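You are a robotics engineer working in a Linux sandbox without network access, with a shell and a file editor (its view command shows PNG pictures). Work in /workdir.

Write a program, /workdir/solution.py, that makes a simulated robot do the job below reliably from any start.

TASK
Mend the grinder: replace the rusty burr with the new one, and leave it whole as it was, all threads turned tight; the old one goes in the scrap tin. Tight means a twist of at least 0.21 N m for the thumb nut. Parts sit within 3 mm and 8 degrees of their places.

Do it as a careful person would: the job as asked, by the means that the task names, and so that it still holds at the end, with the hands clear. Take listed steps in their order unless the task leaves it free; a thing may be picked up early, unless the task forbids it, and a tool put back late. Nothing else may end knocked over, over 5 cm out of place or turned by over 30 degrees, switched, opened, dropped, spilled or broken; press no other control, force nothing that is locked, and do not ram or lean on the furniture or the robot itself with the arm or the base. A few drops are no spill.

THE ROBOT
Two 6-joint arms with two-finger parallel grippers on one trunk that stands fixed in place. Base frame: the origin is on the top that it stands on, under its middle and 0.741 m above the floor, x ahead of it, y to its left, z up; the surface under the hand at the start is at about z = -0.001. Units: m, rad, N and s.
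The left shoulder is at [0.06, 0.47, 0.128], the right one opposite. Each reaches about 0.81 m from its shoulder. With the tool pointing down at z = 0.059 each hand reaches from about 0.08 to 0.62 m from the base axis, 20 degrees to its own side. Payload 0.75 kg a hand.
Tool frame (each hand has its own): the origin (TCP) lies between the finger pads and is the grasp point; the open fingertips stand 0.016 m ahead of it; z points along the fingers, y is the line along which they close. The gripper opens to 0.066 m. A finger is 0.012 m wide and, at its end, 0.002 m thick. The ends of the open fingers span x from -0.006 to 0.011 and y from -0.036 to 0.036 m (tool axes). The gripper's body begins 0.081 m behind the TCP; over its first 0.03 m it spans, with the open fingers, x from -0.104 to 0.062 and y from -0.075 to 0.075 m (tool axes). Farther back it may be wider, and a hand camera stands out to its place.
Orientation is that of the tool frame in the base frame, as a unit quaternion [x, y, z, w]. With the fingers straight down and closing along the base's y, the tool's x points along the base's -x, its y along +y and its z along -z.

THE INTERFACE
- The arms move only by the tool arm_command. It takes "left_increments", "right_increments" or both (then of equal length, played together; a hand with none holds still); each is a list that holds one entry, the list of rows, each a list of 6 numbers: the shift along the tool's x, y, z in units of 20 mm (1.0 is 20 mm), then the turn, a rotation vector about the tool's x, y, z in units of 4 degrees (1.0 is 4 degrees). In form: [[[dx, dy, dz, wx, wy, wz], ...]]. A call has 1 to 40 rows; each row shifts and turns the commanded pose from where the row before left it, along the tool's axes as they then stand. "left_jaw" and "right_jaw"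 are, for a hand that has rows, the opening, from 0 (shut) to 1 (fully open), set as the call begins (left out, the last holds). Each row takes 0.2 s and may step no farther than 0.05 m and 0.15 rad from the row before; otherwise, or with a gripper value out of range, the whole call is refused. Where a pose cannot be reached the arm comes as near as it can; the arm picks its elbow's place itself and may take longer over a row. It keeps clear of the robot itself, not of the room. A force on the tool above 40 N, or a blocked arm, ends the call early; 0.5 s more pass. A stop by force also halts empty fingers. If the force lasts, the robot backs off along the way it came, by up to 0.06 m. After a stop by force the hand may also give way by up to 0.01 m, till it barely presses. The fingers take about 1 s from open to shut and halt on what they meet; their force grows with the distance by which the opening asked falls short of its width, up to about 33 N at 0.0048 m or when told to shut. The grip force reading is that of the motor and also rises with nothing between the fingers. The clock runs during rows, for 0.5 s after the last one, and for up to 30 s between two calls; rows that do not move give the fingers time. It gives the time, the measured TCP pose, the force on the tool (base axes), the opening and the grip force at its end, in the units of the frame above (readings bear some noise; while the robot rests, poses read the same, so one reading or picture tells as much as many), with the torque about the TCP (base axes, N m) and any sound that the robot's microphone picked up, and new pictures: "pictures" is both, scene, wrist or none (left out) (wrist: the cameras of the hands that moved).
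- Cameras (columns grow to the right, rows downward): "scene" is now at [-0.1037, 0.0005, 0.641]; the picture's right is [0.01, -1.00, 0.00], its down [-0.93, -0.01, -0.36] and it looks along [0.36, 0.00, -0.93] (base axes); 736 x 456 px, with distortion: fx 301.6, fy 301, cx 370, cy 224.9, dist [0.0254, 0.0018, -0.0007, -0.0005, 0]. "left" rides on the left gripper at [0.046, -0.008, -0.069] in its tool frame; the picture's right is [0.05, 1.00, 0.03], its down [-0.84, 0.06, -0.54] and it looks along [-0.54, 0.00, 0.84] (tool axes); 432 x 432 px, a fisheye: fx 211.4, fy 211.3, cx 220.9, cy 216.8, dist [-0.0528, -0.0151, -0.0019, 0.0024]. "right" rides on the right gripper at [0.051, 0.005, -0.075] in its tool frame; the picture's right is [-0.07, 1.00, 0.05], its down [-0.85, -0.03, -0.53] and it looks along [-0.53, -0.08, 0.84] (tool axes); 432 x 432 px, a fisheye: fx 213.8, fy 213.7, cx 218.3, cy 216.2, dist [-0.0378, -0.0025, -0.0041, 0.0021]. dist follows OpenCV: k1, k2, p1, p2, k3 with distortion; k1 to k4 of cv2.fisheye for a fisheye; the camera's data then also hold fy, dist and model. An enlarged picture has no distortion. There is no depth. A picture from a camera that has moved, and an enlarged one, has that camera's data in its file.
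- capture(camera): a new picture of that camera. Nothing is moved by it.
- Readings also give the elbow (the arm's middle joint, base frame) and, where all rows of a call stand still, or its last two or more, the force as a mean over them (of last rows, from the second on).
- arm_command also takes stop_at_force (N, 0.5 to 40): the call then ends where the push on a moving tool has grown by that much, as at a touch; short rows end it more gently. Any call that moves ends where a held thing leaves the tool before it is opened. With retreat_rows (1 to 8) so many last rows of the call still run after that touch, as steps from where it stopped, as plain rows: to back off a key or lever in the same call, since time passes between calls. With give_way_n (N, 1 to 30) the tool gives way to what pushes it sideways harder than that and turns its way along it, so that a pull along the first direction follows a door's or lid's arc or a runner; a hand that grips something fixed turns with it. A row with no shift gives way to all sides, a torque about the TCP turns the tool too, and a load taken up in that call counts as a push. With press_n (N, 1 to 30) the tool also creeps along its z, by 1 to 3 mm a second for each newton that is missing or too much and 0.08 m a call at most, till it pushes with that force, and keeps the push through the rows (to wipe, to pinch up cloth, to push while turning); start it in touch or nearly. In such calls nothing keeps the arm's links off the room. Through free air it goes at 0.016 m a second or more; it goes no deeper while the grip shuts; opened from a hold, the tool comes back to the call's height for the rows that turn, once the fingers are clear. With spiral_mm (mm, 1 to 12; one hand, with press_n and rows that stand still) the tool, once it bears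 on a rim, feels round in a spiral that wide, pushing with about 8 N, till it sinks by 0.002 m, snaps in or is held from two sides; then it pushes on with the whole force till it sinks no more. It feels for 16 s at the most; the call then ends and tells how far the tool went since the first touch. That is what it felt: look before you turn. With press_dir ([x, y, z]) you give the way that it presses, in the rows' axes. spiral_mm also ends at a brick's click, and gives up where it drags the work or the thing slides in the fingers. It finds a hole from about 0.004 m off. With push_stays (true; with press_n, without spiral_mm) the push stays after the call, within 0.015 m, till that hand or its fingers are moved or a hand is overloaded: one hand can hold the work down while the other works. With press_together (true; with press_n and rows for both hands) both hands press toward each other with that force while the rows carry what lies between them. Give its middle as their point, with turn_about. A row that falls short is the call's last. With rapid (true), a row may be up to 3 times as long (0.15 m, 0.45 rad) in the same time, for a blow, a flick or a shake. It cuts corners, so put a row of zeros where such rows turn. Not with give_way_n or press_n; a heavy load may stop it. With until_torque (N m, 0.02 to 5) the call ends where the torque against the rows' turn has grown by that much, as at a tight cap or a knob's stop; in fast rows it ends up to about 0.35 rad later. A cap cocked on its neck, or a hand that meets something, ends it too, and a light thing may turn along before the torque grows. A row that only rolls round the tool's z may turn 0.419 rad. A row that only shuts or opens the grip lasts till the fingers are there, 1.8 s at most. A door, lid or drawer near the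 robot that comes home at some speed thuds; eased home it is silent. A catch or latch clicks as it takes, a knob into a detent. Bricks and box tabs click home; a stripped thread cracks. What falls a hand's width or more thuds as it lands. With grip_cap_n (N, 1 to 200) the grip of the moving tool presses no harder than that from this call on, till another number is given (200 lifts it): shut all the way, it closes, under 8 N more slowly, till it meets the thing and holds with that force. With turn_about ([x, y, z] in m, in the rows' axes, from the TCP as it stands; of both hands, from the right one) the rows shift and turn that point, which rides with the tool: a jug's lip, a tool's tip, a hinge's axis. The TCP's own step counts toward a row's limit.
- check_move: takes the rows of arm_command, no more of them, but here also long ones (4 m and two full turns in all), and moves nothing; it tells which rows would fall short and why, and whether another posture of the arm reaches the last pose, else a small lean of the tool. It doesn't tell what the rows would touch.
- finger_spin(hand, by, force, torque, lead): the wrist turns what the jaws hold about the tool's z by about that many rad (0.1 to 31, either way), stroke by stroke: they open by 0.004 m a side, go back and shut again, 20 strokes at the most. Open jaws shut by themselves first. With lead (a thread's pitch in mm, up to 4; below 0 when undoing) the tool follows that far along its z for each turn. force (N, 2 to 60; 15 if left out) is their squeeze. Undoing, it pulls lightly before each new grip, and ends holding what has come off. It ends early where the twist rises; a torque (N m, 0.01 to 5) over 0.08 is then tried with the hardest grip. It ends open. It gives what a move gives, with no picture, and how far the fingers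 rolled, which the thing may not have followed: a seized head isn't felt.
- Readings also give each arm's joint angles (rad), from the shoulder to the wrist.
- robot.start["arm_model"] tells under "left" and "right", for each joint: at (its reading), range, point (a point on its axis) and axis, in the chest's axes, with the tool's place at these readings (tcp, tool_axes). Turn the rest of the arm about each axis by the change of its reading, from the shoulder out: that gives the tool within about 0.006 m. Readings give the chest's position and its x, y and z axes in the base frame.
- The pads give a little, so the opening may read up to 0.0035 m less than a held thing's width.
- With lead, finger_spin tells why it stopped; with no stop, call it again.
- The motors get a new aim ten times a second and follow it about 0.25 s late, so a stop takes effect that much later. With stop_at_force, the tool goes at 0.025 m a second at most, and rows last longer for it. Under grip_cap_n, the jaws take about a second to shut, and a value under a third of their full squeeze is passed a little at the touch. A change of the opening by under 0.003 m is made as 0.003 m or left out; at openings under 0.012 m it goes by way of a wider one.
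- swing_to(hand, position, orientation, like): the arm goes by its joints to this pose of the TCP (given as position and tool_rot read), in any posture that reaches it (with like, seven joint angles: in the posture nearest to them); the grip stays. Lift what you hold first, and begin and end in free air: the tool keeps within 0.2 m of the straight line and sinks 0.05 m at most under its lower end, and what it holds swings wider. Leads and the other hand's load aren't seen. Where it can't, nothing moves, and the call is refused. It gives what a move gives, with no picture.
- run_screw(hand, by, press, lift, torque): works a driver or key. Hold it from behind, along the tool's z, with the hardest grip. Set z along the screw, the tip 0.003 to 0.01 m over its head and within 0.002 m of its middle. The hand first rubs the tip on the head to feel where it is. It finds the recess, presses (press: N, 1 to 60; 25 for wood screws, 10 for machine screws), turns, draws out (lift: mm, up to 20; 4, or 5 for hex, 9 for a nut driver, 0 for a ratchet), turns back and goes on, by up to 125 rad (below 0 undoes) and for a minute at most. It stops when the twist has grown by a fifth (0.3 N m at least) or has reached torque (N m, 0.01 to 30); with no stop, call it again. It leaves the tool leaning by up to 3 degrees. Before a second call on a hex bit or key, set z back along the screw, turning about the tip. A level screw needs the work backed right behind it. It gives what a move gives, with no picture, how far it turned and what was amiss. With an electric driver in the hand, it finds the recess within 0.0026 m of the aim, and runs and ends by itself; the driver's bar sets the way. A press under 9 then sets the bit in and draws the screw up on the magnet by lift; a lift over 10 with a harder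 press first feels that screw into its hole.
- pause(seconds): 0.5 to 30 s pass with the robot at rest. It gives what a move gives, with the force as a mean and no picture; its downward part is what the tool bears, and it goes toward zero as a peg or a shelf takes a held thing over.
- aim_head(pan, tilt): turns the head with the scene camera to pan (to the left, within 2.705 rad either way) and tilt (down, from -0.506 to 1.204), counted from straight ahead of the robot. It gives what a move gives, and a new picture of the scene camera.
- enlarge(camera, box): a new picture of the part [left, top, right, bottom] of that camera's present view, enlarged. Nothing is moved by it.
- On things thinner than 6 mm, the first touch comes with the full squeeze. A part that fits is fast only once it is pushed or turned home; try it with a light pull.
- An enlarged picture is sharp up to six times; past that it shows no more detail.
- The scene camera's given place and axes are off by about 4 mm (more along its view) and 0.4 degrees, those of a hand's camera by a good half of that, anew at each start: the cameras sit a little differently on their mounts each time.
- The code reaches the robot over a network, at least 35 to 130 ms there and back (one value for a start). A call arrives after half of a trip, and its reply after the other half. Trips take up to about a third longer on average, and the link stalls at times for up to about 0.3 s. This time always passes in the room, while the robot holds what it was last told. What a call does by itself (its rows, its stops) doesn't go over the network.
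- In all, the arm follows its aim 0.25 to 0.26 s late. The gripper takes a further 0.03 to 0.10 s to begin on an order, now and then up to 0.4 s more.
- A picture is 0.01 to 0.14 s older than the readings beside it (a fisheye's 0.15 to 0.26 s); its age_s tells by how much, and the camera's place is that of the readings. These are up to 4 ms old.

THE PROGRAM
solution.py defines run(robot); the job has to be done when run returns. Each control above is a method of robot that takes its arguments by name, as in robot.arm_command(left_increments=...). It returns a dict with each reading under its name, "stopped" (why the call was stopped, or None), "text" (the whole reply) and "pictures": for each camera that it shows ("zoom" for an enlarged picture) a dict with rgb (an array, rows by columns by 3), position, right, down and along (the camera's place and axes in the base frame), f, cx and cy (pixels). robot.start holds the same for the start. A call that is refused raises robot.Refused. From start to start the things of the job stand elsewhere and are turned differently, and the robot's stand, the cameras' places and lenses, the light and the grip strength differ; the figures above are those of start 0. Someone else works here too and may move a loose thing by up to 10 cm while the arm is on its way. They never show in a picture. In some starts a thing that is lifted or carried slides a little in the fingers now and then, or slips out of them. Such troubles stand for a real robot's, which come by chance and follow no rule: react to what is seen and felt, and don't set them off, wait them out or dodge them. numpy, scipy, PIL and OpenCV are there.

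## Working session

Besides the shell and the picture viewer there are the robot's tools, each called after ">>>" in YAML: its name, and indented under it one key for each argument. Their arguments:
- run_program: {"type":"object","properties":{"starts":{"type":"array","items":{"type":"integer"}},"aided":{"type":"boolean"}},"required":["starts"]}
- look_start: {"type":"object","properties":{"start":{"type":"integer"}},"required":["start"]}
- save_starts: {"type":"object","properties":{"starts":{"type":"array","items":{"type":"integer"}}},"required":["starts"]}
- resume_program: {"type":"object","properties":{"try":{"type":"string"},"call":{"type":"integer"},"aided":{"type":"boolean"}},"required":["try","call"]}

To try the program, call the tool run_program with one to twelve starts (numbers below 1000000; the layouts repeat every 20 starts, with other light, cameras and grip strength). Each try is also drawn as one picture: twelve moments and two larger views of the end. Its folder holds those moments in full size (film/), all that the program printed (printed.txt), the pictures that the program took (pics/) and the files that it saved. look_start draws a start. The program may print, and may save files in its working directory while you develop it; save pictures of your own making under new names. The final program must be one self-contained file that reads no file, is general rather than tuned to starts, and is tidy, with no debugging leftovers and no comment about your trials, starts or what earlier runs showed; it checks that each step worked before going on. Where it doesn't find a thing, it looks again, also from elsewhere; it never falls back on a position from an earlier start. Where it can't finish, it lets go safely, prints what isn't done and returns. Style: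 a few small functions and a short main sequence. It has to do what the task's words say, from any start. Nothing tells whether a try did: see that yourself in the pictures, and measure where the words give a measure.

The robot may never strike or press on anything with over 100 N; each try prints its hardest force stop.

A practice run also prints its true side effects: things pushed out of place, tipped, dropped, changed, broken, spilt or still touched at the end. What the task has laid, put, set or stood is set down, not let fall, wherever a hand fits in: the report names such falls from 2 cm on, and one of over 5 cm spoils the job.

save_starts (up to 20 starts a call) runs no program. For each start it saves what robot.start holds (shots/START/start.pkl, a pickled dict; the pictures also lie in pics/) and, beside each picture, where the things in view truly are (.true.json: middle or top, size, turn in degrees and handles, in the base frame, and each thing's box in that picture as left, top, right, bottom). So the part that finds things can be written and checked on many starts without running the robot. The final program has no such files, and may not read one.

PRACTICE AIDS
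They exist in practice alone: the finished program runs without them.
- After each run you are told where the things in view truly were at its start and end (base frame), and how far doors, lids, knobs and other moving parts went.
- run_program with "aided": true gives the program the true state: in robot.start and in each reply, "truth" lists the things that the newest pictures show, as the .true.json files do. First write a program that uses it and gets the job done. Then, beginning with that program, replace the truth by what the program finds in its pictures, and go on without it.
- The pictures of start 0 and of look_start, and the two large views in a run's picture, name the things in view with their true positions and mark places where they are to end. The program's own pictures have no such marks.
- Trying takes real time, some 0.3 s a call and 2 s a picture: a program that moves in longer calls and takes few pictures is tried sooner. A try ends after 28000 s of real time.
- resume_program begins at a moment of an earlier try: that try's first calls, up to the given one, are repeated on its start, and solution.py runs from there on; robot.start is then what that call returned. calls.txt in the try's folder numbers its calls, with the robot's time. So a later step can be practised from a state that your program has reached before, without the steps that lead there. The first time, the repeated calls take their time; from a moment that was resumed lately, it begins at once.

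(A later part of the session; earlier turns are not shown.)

View /workdir/runs/028_start72/film.png

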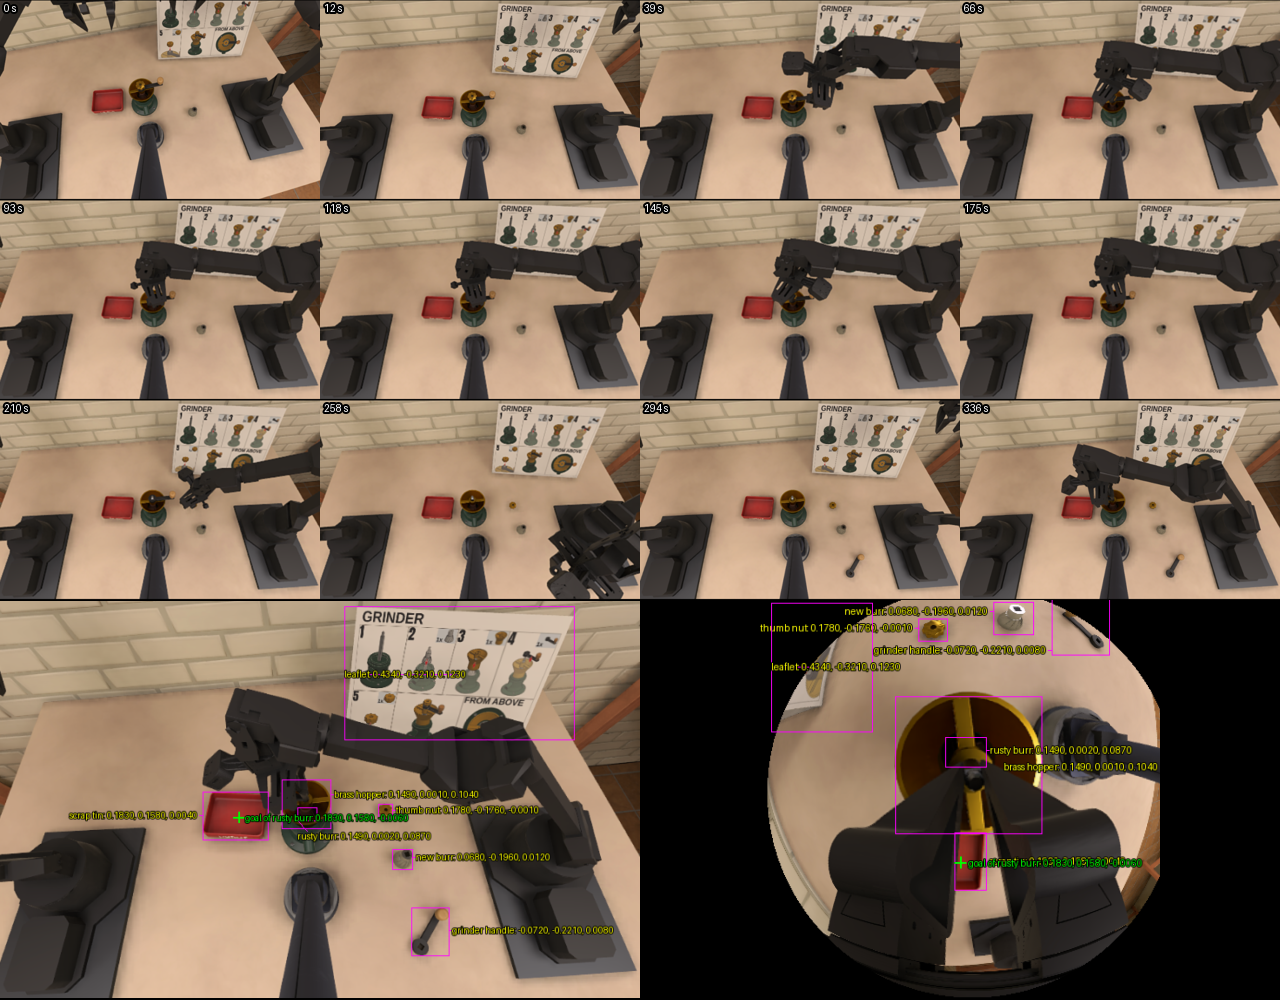

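```bash
cd /workdir/dev && wc -l p1.py p2.py p3.py p4.py log.py && cat p3.py
```

```text
  303 p1.py
   95 p2.py
  225 p3.py
  666 p4.py
   60 log.py
 1349 total


# ---------------------------------------------------------------- cameras and hands

PINCH = pose((3.5 * MM, 0, 10 * MM), (np.pi + 0.0167) * Y)  # a hand's frame in the tool's: amid the pads, z to the wrist
WRIST, STANDOFF = 0.21 * Z, 0.085
UPPER_ARM, FOREARM, BARELY = 0.306, 0.3, 100
ROW_UNITS = np.repeat([20 * MM, 4 * DEG], 3)
HAND_BOXES = MM * np.array([[(-8, -33, -6), (9, 33, 6)], [(-12, -41, 6), (15, 41, 24)], [(-16, -51, 24), (23, 51, 45)],
                            [(-28, -66, 45), (30, 66, 90)], [(-62, -25, 76), (-30, 25, 90)], [(-62, -75, 90), (108, 75, 200)]])
FINGERTIPS = MM * np.array([(0, -28, -6), (0, 28, -6)])
KNUCKLES = MM * np.array([(x, side * y, z) for x, y, z in ((-62, 25, 76), (-62, 75, 90), (108, 75, 90)) for side in (1, -1)])


def beyond(excess):
    """The cost of passing a limit by this share of its margin: no plan may do so, but what has come about may."""
    return 0 if excess < 0 else BARELY + excess if excess < 1 else np.inf


class Camera:
    def __init__(self, robot, name, picture):
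        self.robot, self.name, self.lens = robot, name, View(picture)

    def rest(self):
        """Brings the camera's pose up to date and gives what always hides its view."""
        return []

    def glance(self, blinds=()):
        blinds = [*blinds, *self.rest()]
        return View(self.robot.capture(camera=self.name)['pictures'][self.name], self.lens.pose, blinds)

    def look(self, point, radius, blinds=()):
        """An enlarged picture of what lies within `radius` of a point."""
        blinds, lens = [*blinds, *self.rest()], self.lens
        half = np.clip(lens.f[0] * radius / norm(lens.pose[:3, 3] - point), 25, 130)
        middle = np.clip(lens.project(point), half, lens.size - half)
        reply = self.robot.enlarge(camera=self.name, box=[int(v) for v in (*(middle - half), *(middle + half))])
        return View(reply['pictures']['zoom'], lens.pose, blinds)


class Hand(Camera):
    """An arm with its gripper and camera. `pose` is the reading put right by `shift` and `turn`, which pictures give;
    `grasp` is the hand's pose in the frame of the part that it holds."""

    def __init__(self, robot, name):
        super().__init__(robot, name, robot.start['pictures'][name])
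        self.shoulder = np.array([0.06, 0.47 if name == 'left' else -0.47, 0.128])
        self.shift, self.turn, self.held, self.grasp = np.zeros(3), np.eye(4), None, None
        self.note(robot.start)
        self.mount = inv(self.pose) @ self.lens.pose

    @property
    def pose(self):
        return pose(self.reading[:3, 3] + self.shift) @ self.turn @ pose(-self.reading[:3, 3]) @ self.reading

    @property
    def down(self):
        """The way down, in the tool's axes."""
        return (-(self.pose @ inv(PINCH))[2, :3]).tolist()

    def as_read(self, T):
        return pose(T[:3, 3] - self.shift) @ self.turn.T @ pose(-T[:3, 3]) @ T

    def correct(self, T):
        """Takes T for the hand's true pose."""
        self.shift, self.turn[:3, :3] = T[:3, 3] - self.reading[:3, 3], T[:3, :3] @ self.reading[:3, :3].T

    def note(self, reply):
        position, quaternion, self.force, self.torque, self.width = (
            np.array(reply[f'{self.name}_{key}']) for key in ('position', 'tool_rot', 'ft_force', 'ft_torque', 'grip_width'))
        self.reading, self.stopped = pose(position, Rotation.from_quat(quaternion).as_rotvec()) @ PINCH, reply.get('stopped')
        part = self.held
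        if part:
            part.pose = self.pose @ inv(self.grasp)
            if self.width < 12.5 * MM or 'left the tool' in (self.stopped or ''):
                self.held = part.pose = None
                raise Trouble(f'the {part.name} slipped out of the fingers')

    def rest(self):
        self.note(self.robot.pause(seconds=0.5))
        self.lens.pose = self.pose @ self.mount
        return [(fingers(self.width), self.pose @ inv(PINCH))]

    def calibrate(self):
        """Finds from the fingers' outline how the camera truly sits."""
        view, tool = self.look(self.pose[:3, 3], 0.055), self.pose @ inv(PINCH)
        view.blinds = []
        (seen,), (share,) = fit(view, [fingers(self.width)], [tool], shared(view.pose, spread((2, 2, 4), 0.25), [tool]))
        if share > 0.6:
            self.mount = inv(seen @ PINCH) @ view.pose

    def bearing(self, T):
        """The way from the shoulder to the wrist."""
        x, y, _ = apply(T, WRIST) - self.shoulder
        return np.arctan2(y, x)

    def strain(self, T):
        """How awkward a pose is for the arm."""
        T = self.as_read(T)
        arm = apply(T, WRIST) - self.shoulder
        length, out, bearing = min(norm(arm), 0.605), norm(arm[:2]), self.bearing(T)
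        slope = np.arctan2(arm[2], out) - np.arccos((length ** 2 + FOREARM ** 2 - UPPER_ARM ** 2) / (2 * length * FOREARM))
        forearm = Rotation.from_euler('ZY', (bearing, -np.pi / 2 - slope))
        swivel, bend, roll = np.abs((forearm.inv() * Rotation.from_matrix(T[:3, :3])).as_euler('ZYZ'))
        roll = max(roll, abs(wrap(heading(T) - bearing)))
        flip = min(0.15 - bend * np.cos(swivel), 0.22 - bend * np.sin(swivel))  # a wrist that gets straight may turn over
        return (0.15 * roll + max(0.4 - bend, 0) + beyond(max(flip, bend - 2.12, max(swivel, roll) - 2.9) / 0.1)
                + 10 * max(length - 0.54, 0) + beyond(max(0.2 - length, length - 0.582, 0.13 - out) / 0.018))

    def play(self, rows, **options):
        for i in range(0, len(rows), 40):
            self.note(self.robot.arm_command(**{f'{self.name}_increments': [np.array(rows[i:i + 40]).tolist()]}, **options))
            if self.stopped:
                return False
        return True

    def move(self, goal, pace=1.0, **options):
        """Moves straight by what is missing to the goal, turning the way the wrist allows; false if it was stopped."""
        start = self.pose
        headings = [self.bearing(T) + wrap(heading(T) - self.bearing(T)) for T in (start, goal)]
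        shift, turn = (goal - start)[:3, 3], headings[1] - headings[0]
        tip = unstep(inv(pose(turn=turn * Z) @ start) @ goal)[3:]
        count = int(max(norm(shift) / 0.02, (abs(turn) + norm(tip)) / 0.14) / pace) + 1
        path = [self.as_read(pose(start[:3, 3] + t * shift, t * turn * Z) @ pose(-start[:3, 3]) @ start @ pose(turn=t * tip))
                @ inv(PINCH) for t in np.linspace(0, 1, count + 1)]
        return self.play([unstep(inv(a) @ b) / ROW_UNITS for a, b in zip(path, path[1:])], **options)

    def go(self, goal, pace=1.0, **options):
        """Moves through free air, making up for what the joints' friction swallows."""
        for _ in range(3):
            if not self.move(goal, pace, **options):
                break
            if norm((goal - self.pose)[:3, 3]) < 10 * MM:
                return
        raise Trouble(f'the {self.name} arm does not get through')

    def travel(self, goal, height):
        """Goes to the goal by a way on which the hand and what it holds stay over that height."""
        height += self.grasp[2, 3] if self.held else 15 * MM
        up, over = (raised(T, max(height - T[2, 3], 0)) for T in (self.pose, goal))
        for T, pace in ((up, 0.7), (over, 1), (goal, 0.5)):
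            if norm((T - self.pose)[:3, 3]) > 6 * MM or norm(T - self.pose) > 0.05:
                self.go(T, pace)

    def park(self):
        self.travel(pose(self.shoulder * Y + (0.27, 0, 0.31)), 0.21)

    def aimed(self, goal):
        """The goal, tipped a little so that the wrist can stay where it is: the big joints stick, the wrist's don't."""
        pivot = (goal @ inv(self.grasp) if self.held else goal)[:3, 3]
        slack = (apply(self.pose, WRIST) - apply(goal, WRIST)) * (1, 1, 0)
        tip = np.cross(Z, unit(slack) * min(norm(slack), 5 * MM)) / (apply(goal, WRIST) - pivot)[2]
        return pose(pivot, tip) @ pose(-pivot) @ goal

    def settle(self, goal, tolerance):
        """Creeps up to a goal nearby."""
        for _ in range(6):
            coarse = norm(apply(self.pose, WRIST)[:2] - apply(goal, WRIST)[:2]) > 4 * MM
            target = goal if coarse else self.aimed(goal)
            miss = np.abs(target - self.pose)[:3, 3]
            if not coarse and norm(miss[:2]) < tolerance and miss[2] < 2 * MM and norm(target - self.pose) < 0.03:
                return
            self.move(target, 0.5)

    def lower(self, goal, touch=0.0, up=Z, guided=False):
        """Comes straight down to the goal, feeling for contact on the last `touch` metres; false if it is held up.
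        A part that is `guided` by the shaft is not steered sideways."""
        unloaded, before = self.force @ up, np.inf
        for _ in range(70):
            left = (self.pose - goal)[:3, 3] @ up
            if left < 0.7 * MM:
                return True
            if self.force @ up > (18 if left > touch else unloaded + 7) and before - left < 1.2 * MM:
                return False
            if left > touch:
                unloaded = self.force @ up
            before, near = left, left < touch + 15 * MM
            stride = min(left, (3 if left > touch + 4 * MM else 2) * MM) if near else min(25 * MM, left - touch - 12 * MM)
            target = raised(self.pose, -stride, up) if guided else raised(goal, left - stride, up)
            if not self.move(self.aimed(target) if near and not guided else target, 0.3):
                return False
        raise Trouble(f'the {self.name} arm does not get down')

    def feel(self):
        """Presses the held part down and lets it feel round for its hole."""
        self.play([np.zeros(6)], press_n=7, spiral_mm=3, press_dir=self.down)

    def lift(self, height, up=Z):
        """Pulls straight up; false if it is held back."""
        start = self.pose
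        for goal in (raised(start, h, up) for h in np.linspace(0, height, int(height / (20 * MM)) + 3)[1:]):
            if not self.move(goal, 0.4) or self.force @ up < -20 and (goal - self.pose)[:3, 3] @ up > 12 * MM:
                return False
        return True

    def tug(self, height):
        """Pulls up lightly; true if the held part comes over that height."""
        for _ in range(8):
            if self.held.pose[2, 3] < height and self.force[2] > -14:
                self.move(raised(self.pose, 2.5 * MM))
        return self.held.pose[2, 3] >= height

    def open(self, wide=False):
        self.held = None
        self.play([np.zeros(6)], **{f'{self.name}_jaw': 1 if wide else 0.78})

    def close(self, part):
        opening = self.width
        self.play([np.zeros(6)], **{f'{self.name}_jaw': 0})
        if not 13 * MM < self.width < (33 if opening < 60 * MM else 58) * MM:
            self.open()
            raise Trouble(f'the fingers missed the {part.name}')
        self.held, self.grasp = part, inv(part.pose) @ self.pose

    def see_held(self):
        """Measures how the part sits in the fingers; false if it cannot be made out."""
        part = self.held
        view = self.look(apply(part.pose, self.grasp[:3, 3] * (1, 1, 0) + part.middle * Z), min(part.radius + 10 * MM, 55 * MM))
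        for doubt in (1, 5):
            prior = shared(self.pose, doubt * spread((3, 1, 3), (2, 6, 6)), [part.pose])
            (seen,), (share,) = fit(view, [part.shape], [part.pose], prior)
            if share > 0.58:
                part.pose, self.grasp = seen, inv(seen) @ self.pose
                return True
        return False
```

```bash
cd /workdir/dev && sed -n 1,420p p4.py
```

```text
# ---------------------------------------------------------------- finding things

GRID = 4 * MM


class Bench:
    """The robot and all that is known about the table."""

    def __init__(self, robot):
        self.left, self.right = self.hands = Hand(robot, 'left'), Hand(robot, 'right')
        self.scene = Camera(robot, 'scene', robot.aim_head(pan=-0.05, tilt=1.1)['pictures']['scene'])
        self.base, self.tin = Thing('grinder', BASE, 360), Thing('scrap tin', TIN, 180)
        self.old, self.new, self.hopper, self.crank, self.nut = self.parts = make_parts()
        self.fixtures, self.troubles = np.zeros((0, 3)), (Trouble, robot.Refused)

    @property
    def table(self):
        return self.base.pose[2, 3]

    @property
    def clear_height(self):
        return self.table + STUD_TIP + 22 * MM

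    @property
    def stack(self):
        """The parts that sit on the shaft, lowest first."""
        return [part for part in self.parts if part.pose is not None and not self.holds(part) and self.is_on_shaft(part.pose)]

    def is_on_shaft(self, T):
        return across(T[:3, 3], self.base.pose[:3, 3]) < 15 * MM and tilt(T) < 0.4

    def holds(self, thing):
        return thing in (self.left.held, self.right.held)

    def height(self, part):
        return part.pose[2, 3] - self.table

    def twist(self, part):
        return heading(inv(self.base.pose) @ part.pose)

    def on_shaft(self, height, twist=0):
        return self.base.pose @ pose(height * Z, twist * Z)

    def seats(self, part):
        return [self.on_shaft(part.seat) @ turn for turn in turns(part.period / DEG)]

    def perches(self, part):
        """The ways in which a part may have landed on the shaft."""
        return [self.on_shaft(height) @ turn for height in (part.seat, SHOULDER - part.mouth)
                for turn in turns(30 if part is self.crank else 360)]

    def blinds(self, *but):
        return [(thing.shape, thing.pose) for thing in (self.base, *self.parts) if thing.pose is not None and thing not in but]


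def chart(view, table):
    """A grid of points on the table, and how far each lies inside the bare part of it (below zero: outside)."""
    cells = np.moveaxis(np.mgrid[-0.25:0.62:GRID, -0.7:0.6:GRID, table:0.5], 0, -1)[:, :, 0]
    pixels = view.project(cells)
    contrast = cv2.morphologyEx(np.log(view.sample(view.tones, pixels)), cv2.MORPH_GRADIENT, np.ones((3, 3))).max(2)
    even = view.shows(pixels) & (contrast < 0.1)
    patches = cv2.connectedComponents(np.uint8(even), connectivity=4)[1]
    sizes = np.bincount(patches[even], minlength=1)
    bare = np.uint8(sizes[patches] > 0.3 * sizes.max())
    return cells, GRID * (cv2.distanceTransform(bare, cv2.DIST_L2, 5) - cv2.distanceTransform(1 - bare, cv2.DIST_L2, 5))


def disc(radius):
    return cv2.getStructuringElement(cv2.MORPH_ELLIPSE, (2 * int(radius / GRID) + 1,) * 2)


def backdrop(view, table):
    """Points on whatever wide things stand at the back of the table, taking them to rise steeply."""
    cells, room = chart(view, table)
    wide = cv2.morphologyEx(np.uint8(room < 0), cv2.MORPH_OPEN, disc(0.09))
    depth = GRID * cv2.distanceTransform(wide, cv2.DIST_L2, 5)
    return (cells + 3 * depth[..., None] * Z)[(depth > 0) & (depth < 0.08) & (cells[..., 0] > 0.25)][::11]


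def mast(head):
    """Points on the mast that carries the robot's head."""
    ring = np.array([turn[:3, 0] for turn in turns(30)])
    return np.vstack([t * head + ring * (0.05 if t < 0.07 else 0.035) for t in np.arange(0, 0.8, 0.03)])


def sweep(view, thing, table, nooks=()):
    """The few poses in which a thing fits the picture best, where something of its size interrupts the bare table
    or near one of the poses `nooks`."""
    cells, room = chart(view, table)
    lumps = cv2.erode(cv2.morphologyEx(np.uint8(room < 0), cv2.MORPH_TOPHAT, disc(thing.radius + 16 * MM)), np.ones((4, 4)))
    for nook in nooks:
        lumps |= norm(cells - nook[:3, 3], axis=2) < 0.04
    offsets = np.mgrid[-10:11, -10:11, :1].reshape(3, -1).T * 3 * MM
    found = []
    for cell in cells[::15, ::15][cv2.dilate(lumps, np.ones((25, 25)))[::15, ::15] > 0]:
        for T in (pose(cell) @ aspect for aspect in thing.aspects()):
            pixels, normals, slopes = view.edge_terms(*view.outline(thing.shape, T), T)
            pixels = pixels + np.moveaxis(slopes[..., :3] @ (offsets @ T[:3, :3]).T, -1, 0)
            support = view.edge_support(pixels, normals, 2) - view.edge_support(pixels, normals[:, ::-1] * (1, -1), 2)
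            score = support @ (1 / (np.sum((normals @ normals.T) ** 16, axis=1) + 10))  # all directions count alike
            found.append((score.max(), pose(offsets[score.argmax()]) @ T))
    poses = []
    for _, T in sorted(found, key=lambda candidate: -candidate[0]):
        if len(poses) < 10 and all(norm((T - other)[:3, 3]) > 0.03 or T[:3, 2] @ other[:3, 2] < 0.3 for other in poses):
            poses.append(T)
    return poses


def is_rusty(view, burr):
    red, green, _ = np.median(view.sample(view.tones - 25, view.project(apply(burr, BURR[0].outline[1:5, 1:] * Z))[None])[0], 0)
    return red > 1.4 * green


def sight(bench, camera, thing, guesses, doubt, spin=False, best=0.6):
    """Looks for a loose thing within `doubt` mm of some guesses. Where more than the share `best` of its edges is found,
    notes its pose and gives that share."""
    found = 0
    for guess in guesses:
        middle = apply(guess, thing.middle)
        view = camera.look(middle, thing.radius + (5 + 2 * doubt) * MM, bench.blinds(thing))
        loose = spread((doubt, doubt, 1.5 if camera is bench.scene else min(doubt, 6)), (2, 2, 10))
        for T in (guess @ turn for turn in (thing.spins if spin else thing.spins[:1])):
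            (seen,), (share,) = fit(view, [thing.shape], [T], shared(pose(middle), loose, [T]) + spread(0, (0, 0, 8)), 110)
            if share > max(best, found) and (thing.shape is not BURR or is_rusty(view, seen) == (thing is bench.old)):
                thing.pose, found = seen, share
    return found


def clear(bench):
    for hand in bench.hands:
        hand.park()


def cameras(bench):
    """The head's camera, then those of the hands from places over the table."""
    yield bench.scene
    for hand, x, y in ((bench.right, 0.28, -0.2), (bench.left, 0.28, 0.2), (bench.right, 0.14, -0.24), (bench.left, 0.14, 0.24)):
        hand.travel(pose((x, y, 0.29), hand.bearing(pose((x, y, 0))) * Z), bench.clear_height)
        yield hand
        hand.park()


def find(bench, thing):
    """Looks for a loose thing where it was last seen, else searches the shaft and the table for it."""
    if bench.holds(thing) or thing in bench.stack or thing.pose is not None and sight(bench, bench.scene, thing, [thing.pose], 6):
        return
    thing.pose, share = None, 0.6
    perches = bench.perches(thing) if thing in bench.parts else []
    nooks = [other.pose for other in (bench.base, bench.tin) if other.pose is not None]
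    for camera in cameras(bench):
        share = sight(bench, camera, thing, sweep(camera.glance(), thing, bench.table, nooks) + perches, 4, True, share) or share
        if share > 0.71:
            break
    clear(bench)
    if thing.pose is None:
        raise Trouble(f'the {thing.name} is nowhere to be seen')


def fit_grinder(bench, view, base, frame, doubt):
    """Fits the base, whose pose is uncertain about `frame`, together with the parts on it."""
    stack, guesses = bench.stack, [base]
    for part in stack:
        seated = part is not bench.nut and bench.height(part) < part.seat + 6 * MM
        guesses.append(base @ pose((part.seat if seated else bench.height(part)) * Z, bench.twist(part) * Z))
    prior = shared(frame, doubt, guesses) + block_diag(spread(0.01, 0.01), *(part.play for part in stack))
    return fit(view, [thing.shape for thing in (bench.base, *stack)], guesses, prior)


def orient_grinder(bench, view, position):
    """Tries the whole grinder every way round on a spot; true, with the poses noted, if its crank fits one of them."""
    stack, angles = bench.stack, np.radians(range(0, 360, 20))
    for _ in range(2):
        fits = [fit_grinder(bench, view, T, T, spread(2, (0.5, 0.5, 10))) for T in (pose(position, a * Z) for a in angles)]
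        poses, shares = max(fits, key=lambda result: result[1][[0, 2, 3]].sum())  # base, hopper and crank tell the way
        angles = heading(poses[3]) + np.radians([-3, 0, 3])
    if shares[3] < 0.6:
        return False
    bench.base.pose = pose(poses[0][:3, 3], heading(poses[0]) * Z)
    for part, T in zip(stack, poses[1:]):
        part.pose = bench.base.pose @ inv(poses[0]) @ T
    return True


def find_grinder(bench):
    """Finds the grinder, and with it the table's height."""
    bench.base.pose = np.eye(4)
    for part in (bench.old, bench.hopper, bench.crank, bench.nut):
        part.pose = pose(min(part.seat, SHOULDER + 2 * MM) * Z)
    body = Thing('grinder', [BASE[0], *(Lathe(s.outline / MM, s.rings, s.limbs, at=(0, 0, 75)) for s in HOPPER[:2])], 1)
    for camera in cameras(bench):
        for guess in sweep(camera.glance(), body, 0):
            view = camera.look(apply(guess, 0.1 * Z), 0.12)
            (guess,), (share,) = fit(view, [body.shape], [guess], spread(8, (0.5, 0.5, 1)))
            if share > 0.6 and orient_grinder(bench, view, guess[:3, 3]):
                return
    raise Trouble('the grinder is nowhere to be seen')


def locate(bench, hand, doubt):
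    """Measures where the hand is against the grinder, and how the parts sit on it; true if the topmost is seen there."""
    stack = bench.stack
    view = hand.look(apply(bench.base.pose, 0.125 * Z), 0.07 + doubt * MM, bench.blinds(bench.base, *stack))
    poses, shares = fit_grinder(bench, view, bench.base.pose, hand.pose, spread(doubt, 0.35 * doubt))
    if shares[0] < 0.6:
        raise Trouble(f'the {hand.name} hand does not see the grinder')
    fix = bench.base.pose @ inv(poses[0])
    hand.correct(fix @ hand.pose)
    for part, T in zip(stack, poses[1:]):
        part.pose = fix @ T
    return shares[-1] > 0.55


def confirm(bench, hand, part, doubt):
    """Makes sure that a part is on top of the grinder."""
    if not locate(bench, hand, doubt):
        part.pose = None
        raise Trouble(f'the {part.name} is not on the shaft')


def free_places(bench, part, stance, *hands, spots=1):
    """Ways to put a part in that stance on bare spots, well away from all else and in easy reach of the hands."""
    cells, room = chart(bench.scene.glance(), bench.table)
    for thing in (bench.base, bench.tin, *bench.parts):
        if thing.pose is not None and not bench.holds(thing):
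            room = np.minimum(room, across(cells, thing.centre) - thing.radius)
    reach = np.max([across(cells, hand.shoulder) for hand in hands], axis=0)
    score = (np.minimum(room - part.radius, 0.055) + np.minimum(across(cells, -0.03 * X) - 0.22, 0)
             - np.abs(reach - np.clip(reach, 0.28, 0.45)) - 0.1 * across(cells, bench.base.centre))
    score[(reach < 0.21) | (room < part.radius + 0.01)] = -np.inf
    places = []
    for _ in range(spots):
        if score.max() > -np.inf:
            spot = cells.reshape(-1, 3)[score.argmax()]
            places += [pose(spot) @ turn @ stance for turn in turns(20)]
            score[across(cells, spot) < 0.08] = -np.inf
    if not places:
        raise Trouble(f'there is no room to put the {part.name} down')
    return places


# ---------------------------------------------------------------- choosing grasps

def obstacles(bench, part, place):
    """Points on the things that a hand may run into when it has the part at that place."""
    beneath = (bench.base, *bench.stack) if bench.is_on_shaft(place) else ()
    points = np.vstack([bench.fixtures] + [apply(thing.pose, thing.points[::2]) for thing in (bench.base, *bench.parts)
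                                           if thing.pose is not None and thing not in (part, *beneath)])
    return points[across(points, place[:3, 3]) < 0.25]


def awkwardness(bench, hand, part, place, grasp):
    """How hard it is to get at the part in that place with that grasp."""
    T, floor = place @ grasp, part.bottom(place)
    gap = apply(T, KNUCKLES)[:, 2].min() - floor
    tips = apply(T, FINGERTIPS)[:, 2].min() - floor
    cost = 0.5 * tilt(T) + 100 * max(8 * MM - tips, 0) + beyond(-tips / (8 * MM))
    if gap < -2 * MM or cost == np.inf:
        return np.inf
    way = [T @ pose(STANDOFF * t * Z) for t in ((0,) if bench.is_on_shaft(place) else (0, 0.5, 1))]
    way += [raised(way[-1], t * max(bench.clear_height + grasp[2, 3] - way[-1][2, 3], 0)) for t in (0.33, 0.67, 1)]
    for W in way:
        cost += hand.strain(W)
        if cost == np.inf:
            return cost
    points = obstacles(bench, part, place)
    p = np.vstack([apply(inv(W), points) for W in way])[:, None]
    gap = min(gap, norm(np.maximum(np.maximum(HAND_BOXES[:, 0] - p, p - HAND_BOXES[:, 1]), 0), axis=2).min(initial=1))
    return cost + 40 * max(0.03 - gap, 0) + beyond((5 * MM - gap) / (7 * MM))


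def choose_place(bench, hand, part, grasp, places):
    """The place that is easiest with this grasp, and how awkward it is."""
    costs = [awkwardness(bench, hand, part, place, grasp) for place in places]
    return places[np.argmin(costs)], min(costs)


def choose_grasp(bench, hand, part, grasps, places, origin=None, least=BARELY):
    """The grasp that best suits both where the part is and one of the places that it is to go to, if any does."""
    costs = [awkwardness(bench, hand, part, part.pose if origin is None else origin, grasp) for grasp in grasps if places]
    best = None
    for i in np.argsort(costs):
        if costs[i] < least - 0.1:
            cost = costs[i] + choose_place(bench, hand, part, grasps[i], places)[1]
            best, least = (grasps[i], cost) if cost < least else (best, least)
    return best


def need_grasp(bench, hand, part, *choices):
    grasp = choose_grasp(bench, hand, part, *choices)
    if grasp is None:
        raise Trouble(f'the {hand.name} hand cannot get at the {part.name}')
    return grasp


# ---------------------------------------------------------------- taking and putting

def face_grinder(bench, hand):
    """Brings the open hand to where it sees the whole grinder, and finds out where it truly is."""
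    facing = pose(bench.base.pose[:3, 3], hand.bearing(bench.base.pose) * Z)
    views = [facing @ pose((-0.03 - 0.1 * lean, 0, 0.245 - 0.05 * lean), -lean * Y) for lean in (0.1, 0.3, 0.5, 0.7)]
    hand.open()
    hand.travel(min(views, key=hand.strain), bench.clear_height)
    locate(bench, hand, 11)


def come_over(bench, hand, part, grasp):
    """Brings the hand over a part on the shaft and looks at it closely; gives the hand's pose at that grasp."""
    def goal():
        return pose(apply(part.pose, grasp[:3, 3]), heading(part.pose) * Z) @ pose(-grasp[:3, 3]) @ grasp

    hand.travel(raised(goal(), bench.clear_height + 5 * MM - goal()[2, 3]), bench.clear_height - 10 * MM)
    confirm(bench, hand, part, 3)
    return goal()


def take_off(bench, hand, part, places):
    """Draws the topmost part off the shaft."""
    if part is bench.nut:
        unscrew(bench, hand)
    else:
        face_grinder(bench, hand)
        if not hand.lower(come_over(bench, hand, part, need_grasp(bench, hand, part, part.grasps, places))):
            raise Trouble(f'something is in the way to the {part.name}')
        hand.close(part)
    if not hand.lift(bench.clear_height - part.pose[2, 3]):
        hand.open()
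        raise Trouble(f'the {part.name} does not come off')


def look_again(bench, hand, thing, doubt, spin=False):
    if not sight(bench, hand, thing, [thing.pose], doubt, spin):
        thing.pose = None
        raise Trouble(f'the {thing.name} is not where it should be')


def pick_up(bench, hand, part, grasps, places):
    """Takes a part from the table, looking at it twice on the way in."""
    hand.open(wide=part is bench.hopper and tilt(part.pose) > 0.5)
    hand.travel(part.pose @ need_grasp(bench, hand, part, grasps, places) @ pose(STANDOFF * Z), bench.clear_height)
    centre = part.centre  # as the scene camera tells it, like the places of the things round it
    look_again(bench, hand, part, 10, spin=True)
    grasp = need_grasp(bench, hand, part, grasps, places, pose(centre - part.centre) @ part.pose, np.inf)
    ready = part.pose @ grasp @ pose(STANDOFF * Z)
    hand.travel(ready, bench.clear_height if norm(ready - hand.pose) > 0.5 else 0)
    hand.go(part.pose @ grasp @ pose(0.035 * Z), 0.5)
    look_again(bench, hand, part, 4)
    goal = part.pose @ grasp
    if not hand.lower(goal, 6 * MM, goal[:3, 2]) and norm((goal - hand.pose)[:3, 3]) > 7 * MM:
        raise Trouble(f'something is in the way to the {part.name}')
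    hand.close(part)
    hand.lift(STANDOFF, goal[:3, 2])


def hover(bench, hand, places):
    """Carries the held part to the easiest of the places, stopping short of it, and gives that place."""
    place, cost = choose_place(bench, hand, hand.held, hand.grasp, places)
    if cost == np.inf:
        raise Trouble(f'the place for the {hand.held.name} is out of reach')
    hand.travel(raised(place @ hand.grasp @ pose(0.06 * Z), 0.03), bench.clear_height)
    return place


def set_down(bench, hand, place):
    """Stands the held part on the place below it, and looks whether it stays there."""
    part = hand.held
    hand.see_held()
    hand.go(raised(place @ hand.grasp, 0.035), 0.5)
    if hand.lower(raised(place @ hand.grasp, -0.025), 0.043) or part.pose[2, 3] > place[2, 3] + 0.018:
        raise Trouble(f'the {part.name} finds no footing')
    hand.open()
    hand.lift(0.06, hand.pose[:3, 2])
    look_again(bench, hand, part, 4)


def rescues(bench, hand, part):
    """What may help with a part that lies badly, best first: which hand moves which part to which places."""
    righted = part.rolled(free_places(bench, part, part.stances[int(tilt(part.pose) > 2.3)], hand, spots=3))
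    yield hand, part, righted
    same = min(part.stances, key=lambda T: abs(tilt(T) - tilt(part.pose)) - 0.01 * T[2, :3] @ part.pose[2, :3])
    yield hand, part, part.rolled([T for T in free_places(bench, part, same, hand, spots=3)[::2]
                                   if choose_grasp(bench, hand, part, part.rescues, righted, T) is not None])
    for other in (bench.new, bench.hopper, bench.crank, bench.nut):
        if other not in (part, *bench.stack) and other.pose is not None and part.gap(other) < 0.05:
            yield hand, other, free_places(bench, other, other.stances[0], hand, bench.right)
    helper = bench.left if hand is bench.right else bench.right
    yield helper, part, part.rolled(free_places(bench, part, same, hand, helper))


def stand_ready(bench, hand, part, places):
    """Gets a loose part on its foot, where the hand can take it to one of the places."""
    for _ in range(7):
        if tilt(part.pose) < 0.5 and choose_grasp(bench, hand, part, part.grasps, places) is not None:
            return
        for helper, piece, spots in rescues(bench, hand, part):
            if choose_grasp(bench, helper, piece, piece.rescues, spots) is not None:
                pick_up(bench, helper, piece, piece.rescues, spots)
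                set_down(bench, helper, hover(bench, helper, spots))
                helper.park()
                find(bench, piece)
                break
        else:
            break
    raise Trouble(f'no hand can get at the {part.name}')


def fetch(bench, hand, part, places):
    """Gets a part into the hand, wherever it is, with a grasp that suits one of the places."""
    if part in bench.stack:
        take_off(bench, hand, part, places)
    elif hand.held is not part:
        stand_ready(bench, hand, part, places)
        pick_up(bench, hand, part, part.grasps, places)


def put_away(bench, hand):
    """Sets down what the hand holds on a free spot."""
    hand.park()
    part = hand.held
```

```bash
cd /workdir/dev && sed -n 420,670p p4.py; cat log.py mk.sh
```

```text
    part = hand.held
    for stance in part.stances:
        places = free_places(bench, part, stance, hand)
        if choose_place(bench, hand, part, hand.grasp, places)[1] < np.inf:
            break
    set_down(bench, hand, hover(bench, hand, places))
    hand.park()


def outlook(bench, hand, T):
    """How much of the grinder the hand's camera would see past the held part from that pose."""
    view = copy(hand.lens)
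    view.pose, view.blinds = T @ hand.mount, [(fingers(hand.width), T @ inv(PINCH)), (hand.held.shape, T @ inv(hand.grasp))]
    return sum(len(points) for points, _ in outlines(view, *zip(*((t.shape, t.pose) for t in (bench.base, *bench.stack)))))


def line_up(bench, hand, seat):
    """Brings the held part exactly over the stud."""
    part, over = hand.held, raised(seat, STUD_TIP + 18 * MM - hand.held.seat)
    aside = [over @ turn @ pose((20 * MM + 0.8 * part.middle[2]) * X) @ turn.T @ hand.grasp for turn in turns(45)]
    hand.travel(min(aside, key=lambda T: hand.strain(T) - outlook(bench, hand, T) / 100), bench.clear_height)
    if not hand.see_held() or awkwardness(bench, hand, part, seat, hand.grasp) == np.inf:
        put_away(bench, hand)
        raise Trouble(f'the {part.name} sits askew in the fingers')
    locate(bench, hand, 6)
    hand.go(over @ hand.grasp, 0.5)
    hand.see_held()
    hand.settle(over @ hand.grasp, 0.7 * MM)


def put_on(bench, hand, seat):
    """Lowers the held part over the shaft down to its seat."""
    part = hand.held
    line_up(bench, hand, seat)
    entry, through = STUD_TIP - part.mouth - part.seat, max(SHOULDER - part.mouth - 4 * MM - part.seat, 2 * MM)
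    for _ in range(3):
        if not hand.lower(raised(seat, through) @ hand.grasp, entry - through + 2 * MM):
            hand.feel()
        if across(part.pose[:3, 3], seat[:3, 3]) > 8 * MM:
            raise Trouble(f'the {part.name} has slid off the shaft')
    if bench.height(part) < part.seat + through + 2 * MM:
        hand.lower(raised(seat, -8 * MM) @ hand.grasp, 12 * MM, guided=True)
    if bench.height(part) > part.seat + 3 * MM:
        raise Trouble(f'the {part.name} does not go down to its seat')
    hand.open()
    hand.lift(bench.clear_height + 10 * MM - hand.pose[2, 3])


# ---------------------------------------------------------------- the nut

def at_nut(bench, height, twist, lean):
    return bench.on_shaft(height + NUT_GRIP * MM, twist) @ pose(turn=-lean * Y)


def choose_stroke(bench, hand):
    """The hand's lean, and its twists at the two ends of the longest stroke round the shaft that the arm allows."""
    ahead = hand.bearing(bench.base.pose) - heading(bench.base.pose)
    for arc, lean in np.radians([(315, 0), (135, 12), (90, 12), (90, 22), (45, 30)]):
        twists = ahead + np.linspace(-arc, arc, 9) / 2
        if all(hand.strain(at_nut(bench, bench.nut.seat + 12 * MM, twist, lean)) < BARELY for twist in twists):
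            return lean, twists[[0, -1]]
    raise Trouble('the thumb nut is out of reach')


def come_down_to_nut(bench, hand):
    nut = bench.nut
    face_grinder(bench, hand)
    lean, ends = choose_stroke(bench, hand)
    hand.lower(raised(come_over(bench, hand, nut, inv(nut.pose) @ at_nut(bench, bench.height(nut), ends.mean(), lean)), 3 * MM))
    return lean, ends


def grip_nut(bench, hand, lean, first, last):
    """Takes the nut by the flats next to the twist `first`; gives the turn that is left until `last`."""
    nut, over = bench.nut, (18 if lean else 3) * MM
    if lean:  # a leaning hand sways as it turns, so it has to pass over the crank's knob
        hand.lift(over)
    hand.go(at_nut(bench, bench.height(nut) + over, first, lean), 1 if lean else 1.8, rapid=True)
    near = first + np.sign(last - first) * 17 * DEG
    for _ in range(4):
        confirm(bench, hand, nut, 2)
        twist = near + wrap(bench.twist(nut) - near, nut.period)
        hand.lower(at_nut(bench, bench.height(nut) + 3 * MM, twist, lean))
        hand.settle(at_nut(bench, bench.height(nut), twist, lean), 1.3 * MM)
        hand.close(nut)
        if 7.5 * MM < hand.grasp[2, 3] < 16 * MM:
            return last - twist
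        hand.open()
    raise Trouble('the fingers get no good hold of the thumb nut')


def turn_nut(bench, hand, turn, **options):
    axis = bench.base.pose[:3, 3]
    return hand.move(pose(axis + LEAD * turn * Z, turn * Z) @ pose(-axis) @ hand.pose, **options)


def unscrew(bench, hand):
    """Turns the nut until it comes away at a light pull."""
    nut, nearly_off = bench.nut, bench.table + bench.nut.seat - 2 * MM
    lean, (first, last) = come_down_to_nut(bench, hand)
    for stroke in range(70):
        turn = grip_nut(bench, hand, lean, first, last)
        height = nut.pose[2, 3] + LEAD * turn
        if stroke or height < nearly_off:
            turn_nut(bench, hand, turn)
        if height > nearly_off and hand.tug(height + 2.5 * MM):
            return
        hand.open()
    raise Trouble('the thumb nut does not come loose')


def run_down(bench, hand, turn):
    """Screws the nut on by that turn, pressing lightly until its thread has taken; false if it gets stiff."""
    height = bench.height(bench.nut)
    options = dict(press_n=1, press_dir=hand.down) if height > bench.nut.seat - 1.5 * MM else {}
    free = turn_nut(bench, hand, turn, pace=0.4 if height < SHOULDER + 2.5 * MM else 1, until_torque=0.15, **options)
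    if bench.height(bench.nut) > bench.nut.seat + 4 * MM:
        raise Trouble('the thumb nut has come off its thread')
    hand.open()
    return free


def wring(bench, hand):
    """Turns the nut on by small steps; true once the twist reads twice what counts as tight, as friction adds to it."""
    twists = [0]
    while len(twists) < 40 and min(twists[-2:]) < 2 * TIGHT:
        turn_nut(bench, hand, -DEG)
        twists.append(hand.torque[2])
    hand.open()
    return min(twists[-2:]) >= 2 * TIGHT


# ---------------------------------------------------------------- the steps of the job

def survey(bench):
    for hand in bench.hands:
        hand.calibrate()
    find_grinder(bench)
    clear(bench)
    bench.fixtures = np.vstack([backdrop(bench.scene.glance(), bench.table), mast(bench.scene.lens.pose[:3, 3])])


def lay_aside(bench, part):
    hand = bench.right
    find(bench, part)
    if part in bench.stack or hand.held is part:
        places = free_places(bench, part, part.stances[0], hand)
        fetch(bench, hand, part, places)
        set_down(bench, hand, hover(bench, hand, places))


def in_tin(bench, part):
    return np.all(np.abs(apply(inv(bench.tin.pose) @ part.pose, part.middle)) < (0.06, 0.045, 0.04))


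def scrap(bench, part):
    hand, tin = bench.left, bench.tin
    find(bench, tin)
    find(bench, part)
    if not in_tin(bench, part):
        places = [pose(apply(tin.pose, 4 * MM * Z)) @ turn for turn in turns(20)]
        fetch(bench, hand, part, places)
        place = hover(bench, hand, places)
        hand.see_held()
        look_again(bench, hand, tin, 10)
        tin.pose[2, 3] = bench.table
        set_down(bench, hand, pose(apply(tin.pose, 4 * MM * Z), heading(place) * Z))
        hand.park()
        find(bench, tin)
    if not in_tin(bench, part):
        raise Trouble(f'the {part.name} is not in the scrap tin')


def prepare(bench, *parts):
    """Rights what has fallen over, while the bare grinder leaves most room for that."""
    for part in parts:
        find(bench, part)
        stand_ready(bench, bench.right, part, bench.seats(part))


def is_seated(bench, part):
    confirm(bench, bench.right, part, 3)
    return bench.height(part) < part.seat + 2 * MM and (part is bench.nut or abs(wrap(bench.twist(part), part.period)) < 6 * DEG)


def mount(bench, part):
    hand = bench.right
    find(bench, part)
    if part in bench.stack:
        face_grinder(bench, hand)
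        if is_seated(bench, part):
            return
    fetch(bench, hand, part, bench.seats(part))
    put_on(bench, hand, choose_place(bench, hand, part, hand.grasp, bench.seats(part))[0])
    if not is_seated(bench, part):
        raise Trouble(f'the {part.name} does not sit right')


def tighten(bench, nut):
    """Screws the nut tight, backing it off again if it binds too high or pulls the crank round."""
    hand = bench.right
    if nut not in bench.stack:
        mount(bench, nut)
    lean, (last, first) = come_down_to_nut(bench, hand)
    for _ in range(70):
        if not run_down(bench, hand, grip_nut(bench, hand, lean, first, last)):
            grip_nut(bench, hand, lean, (first + last) / 2 + 45 * DEG, last)
            if wring(bench, hand):
                confirm(bench, hand, nut, 2)
                if bench.height(nut) < SHOULDER + 2 * MM and abs(bench.twist(bench.crank)) < 7 * DEG:
                    return
                turn_nut(bench, hand, grip_nut(bench, hand, lean, last, first))
                hand.open()
    raise Trouble('the thumb nut does not get tight')


def let_go(bench):
    for hand in bench.hands:
        if hand.held:
            put_away(bench, hand)


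def attempt(bench, job, *things):
    """Does a step, starting over after trouble; false if it never works."""
    for _ in range(7):
        try:
            clear(bench)
            job(bench, *things)
            return True
        except bench.troubles as trouble:
            print(f'Trouble: {trouble}.')
    return False


def run(robot):
    bench = Bench(robot)
    steps = [('find the grinder', survey),
             *((f'take off the {part.name}', lay_aside, part) for part in (bench.nut, bench.crank, bench.hopper)),
             ('put the rusty burr in the scrap tin', scrap, bench.old),
             ('stand the parts ready', prepare, bench.hopper, bench.crank, bench.nut),
             *((f'put on the {part.name}', mount, part) for part in (bench.new, bench.hopper, bench.crank, bench.nut)),
             ('tighten the thumb nut', tighten, bench.nut),
             ('check that the rusty burr is still in the scrap tin', scrap, bench.old)]
    while steps and attempt(bench, *steps[0][1:]):
        steps.pop(0)
    left_over = [words for words, *_ in steps] + ([] if attempt(bench, let_go) else ['get the hands clear'])
    print(f'Not done: {"; ".join(left_over)}.' if left_over else 'The grinder is mended.')


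# ---------------------------------------------------------------- development log
import sys, time, pickle, os, traceback
from PIL import Image
np.set_printoptions(precision=3, suppress=True, linewidth=200)
_LOG = open('dev.log', 'w'); _N = [0]; _CALL = [0]; _FITS = []
def _say(*a): print(*a, file=_LOG, flush=True)
def _fmt(T):
    v = unstep(T); R = T[:3, :3]; h = heading(T); t = unstep(pose(turn=-h * Z) @ T)[3:]
    return f'({v[0]*1e3:.1f},{v[1]*1e3:.1f},{v[2]*1e3:.1f}|h{h/DEG:.1f} t{t[0]/DEG:.1f},{t[1]/DEG:.1f})'
def _who(depth=2):
    names = []; f = sys._getframe(depth)
    while f and f.f_code.co_name != 'run':
        if not f.f_code.co_name.startswith(('<', '_')): names.append(f.f_code.co_name)
        f = f.f_back
    return '<'.join(names[:3])
_NAMES = {id(BASE): 'base', id(HOPPER): 'hopper', id(CRANK): 'crank', id(NUT): 'nut', id(BURR): 'burr', id(TIN): 'tin'}
_fit = fit
def fit(view, shapes, guesses, prior, *a):
    poses, shares = _fit(view, shapes, guesses, prior, *a); _N[0] += 1
    names = [_NAMES.get(id(s), '?') for s in shapes]
    _say(f'  FIT{_N[0]} c{view.call} {_who()}', *(f'{n} {q:.2f} {_fmt(inv(g) @ T)}' for n, q, g, T in zip(names, shares, guesses, poses)))
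    _FITS.append(dict(n=_N[0], call=view.call, camera=view.pose, names=names, guesses=guesses, poses=poses, prior=prior, shares=shares, who=_who(),
                      blinds=[(_NAMES.get(id(s)) or float(s[0].corners[0, 1] * 2), T) for s, T in view.blinds]))
    return poses, shares
_vinit = View.__init__
def _vi(self, *a, **k): _vinit(self, *a, **k); self.call = _CALL[0]
View.__init__ = _vi
_note = Hand.note
def _nt(self, reply):
    try: _note(self, reply)
    finally:
        rel = _fmt(inv(_B[0].base.pose) @ (self.held.pose if self.held else self.pose)) if _B and _B[0].base.pose is not None else ''
        _say(f'c{_CALL[0]} t{reply["t"]:.0f} {self.name[0]} {_who()} {_fmt(self.pose)} {"P" if self.held else "H"}{rel} F{np.round(self.force).astype(int)} M{self.torque[2]:.2f} w{self.width*1e3:.1f}', (reply.get('stopped') or '')[:70], *(v for k, v in reply.items() if 'sound' in k or 'heard' in k))
Hand.note = _nt
_B = []
_binit = Bench.__init__
def _bi(self, robot): _binit(self, robot); _B.append(self)
Bench.__init__ = _bi
class _Spy:
    def __init__(self, robot): self._r = robot
    def __getattr__(self, name):
        value = getattr(self._r, name)
        if name in ('start', 'Refused'): return value
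        def call(**k):
            _CALL[0] += 1; r = value(**k)
            if r.get('truth'): _say('  TRUE', *(f"{t['name'][:6]}{np.round(np.array(t['centre'])*1e3).astype(int)}y{t['yaw']:.0f}t{t['tilt']}" for t in r['truth'] if 'centre' in t and t['name'] != 'leaflet'))
            return r
        return call
_Trouble = Trouble.__init__
def _ti(self, *a): _Trouble(self, *a); _say('TROUBLE', f'c{_CALL[0]}', *a); print(f'[c{_CALL[0]}]', end=' ')
Trouble.__init__ = _ti
_run = run
def run(robot):
    t0 = time.time()
    try: _run(_Spy(robot))
    except Trouble: pass
    except Exception as e: _say(traceback.format_exc()); print('CRASH', repr(e)[:150], [f.name for f in traceback.extract_tb(e.__traceback__)][-4:])
    finally: pickle.dump(_FITS, open('fits.pkl', 'wb')); print(f'real {time.time()-t0:.0f}s cpu {time.process_time():.0f}s')
#!/bin/bash
cd /workdir/dev; cat "$@" > ../solution.py
```

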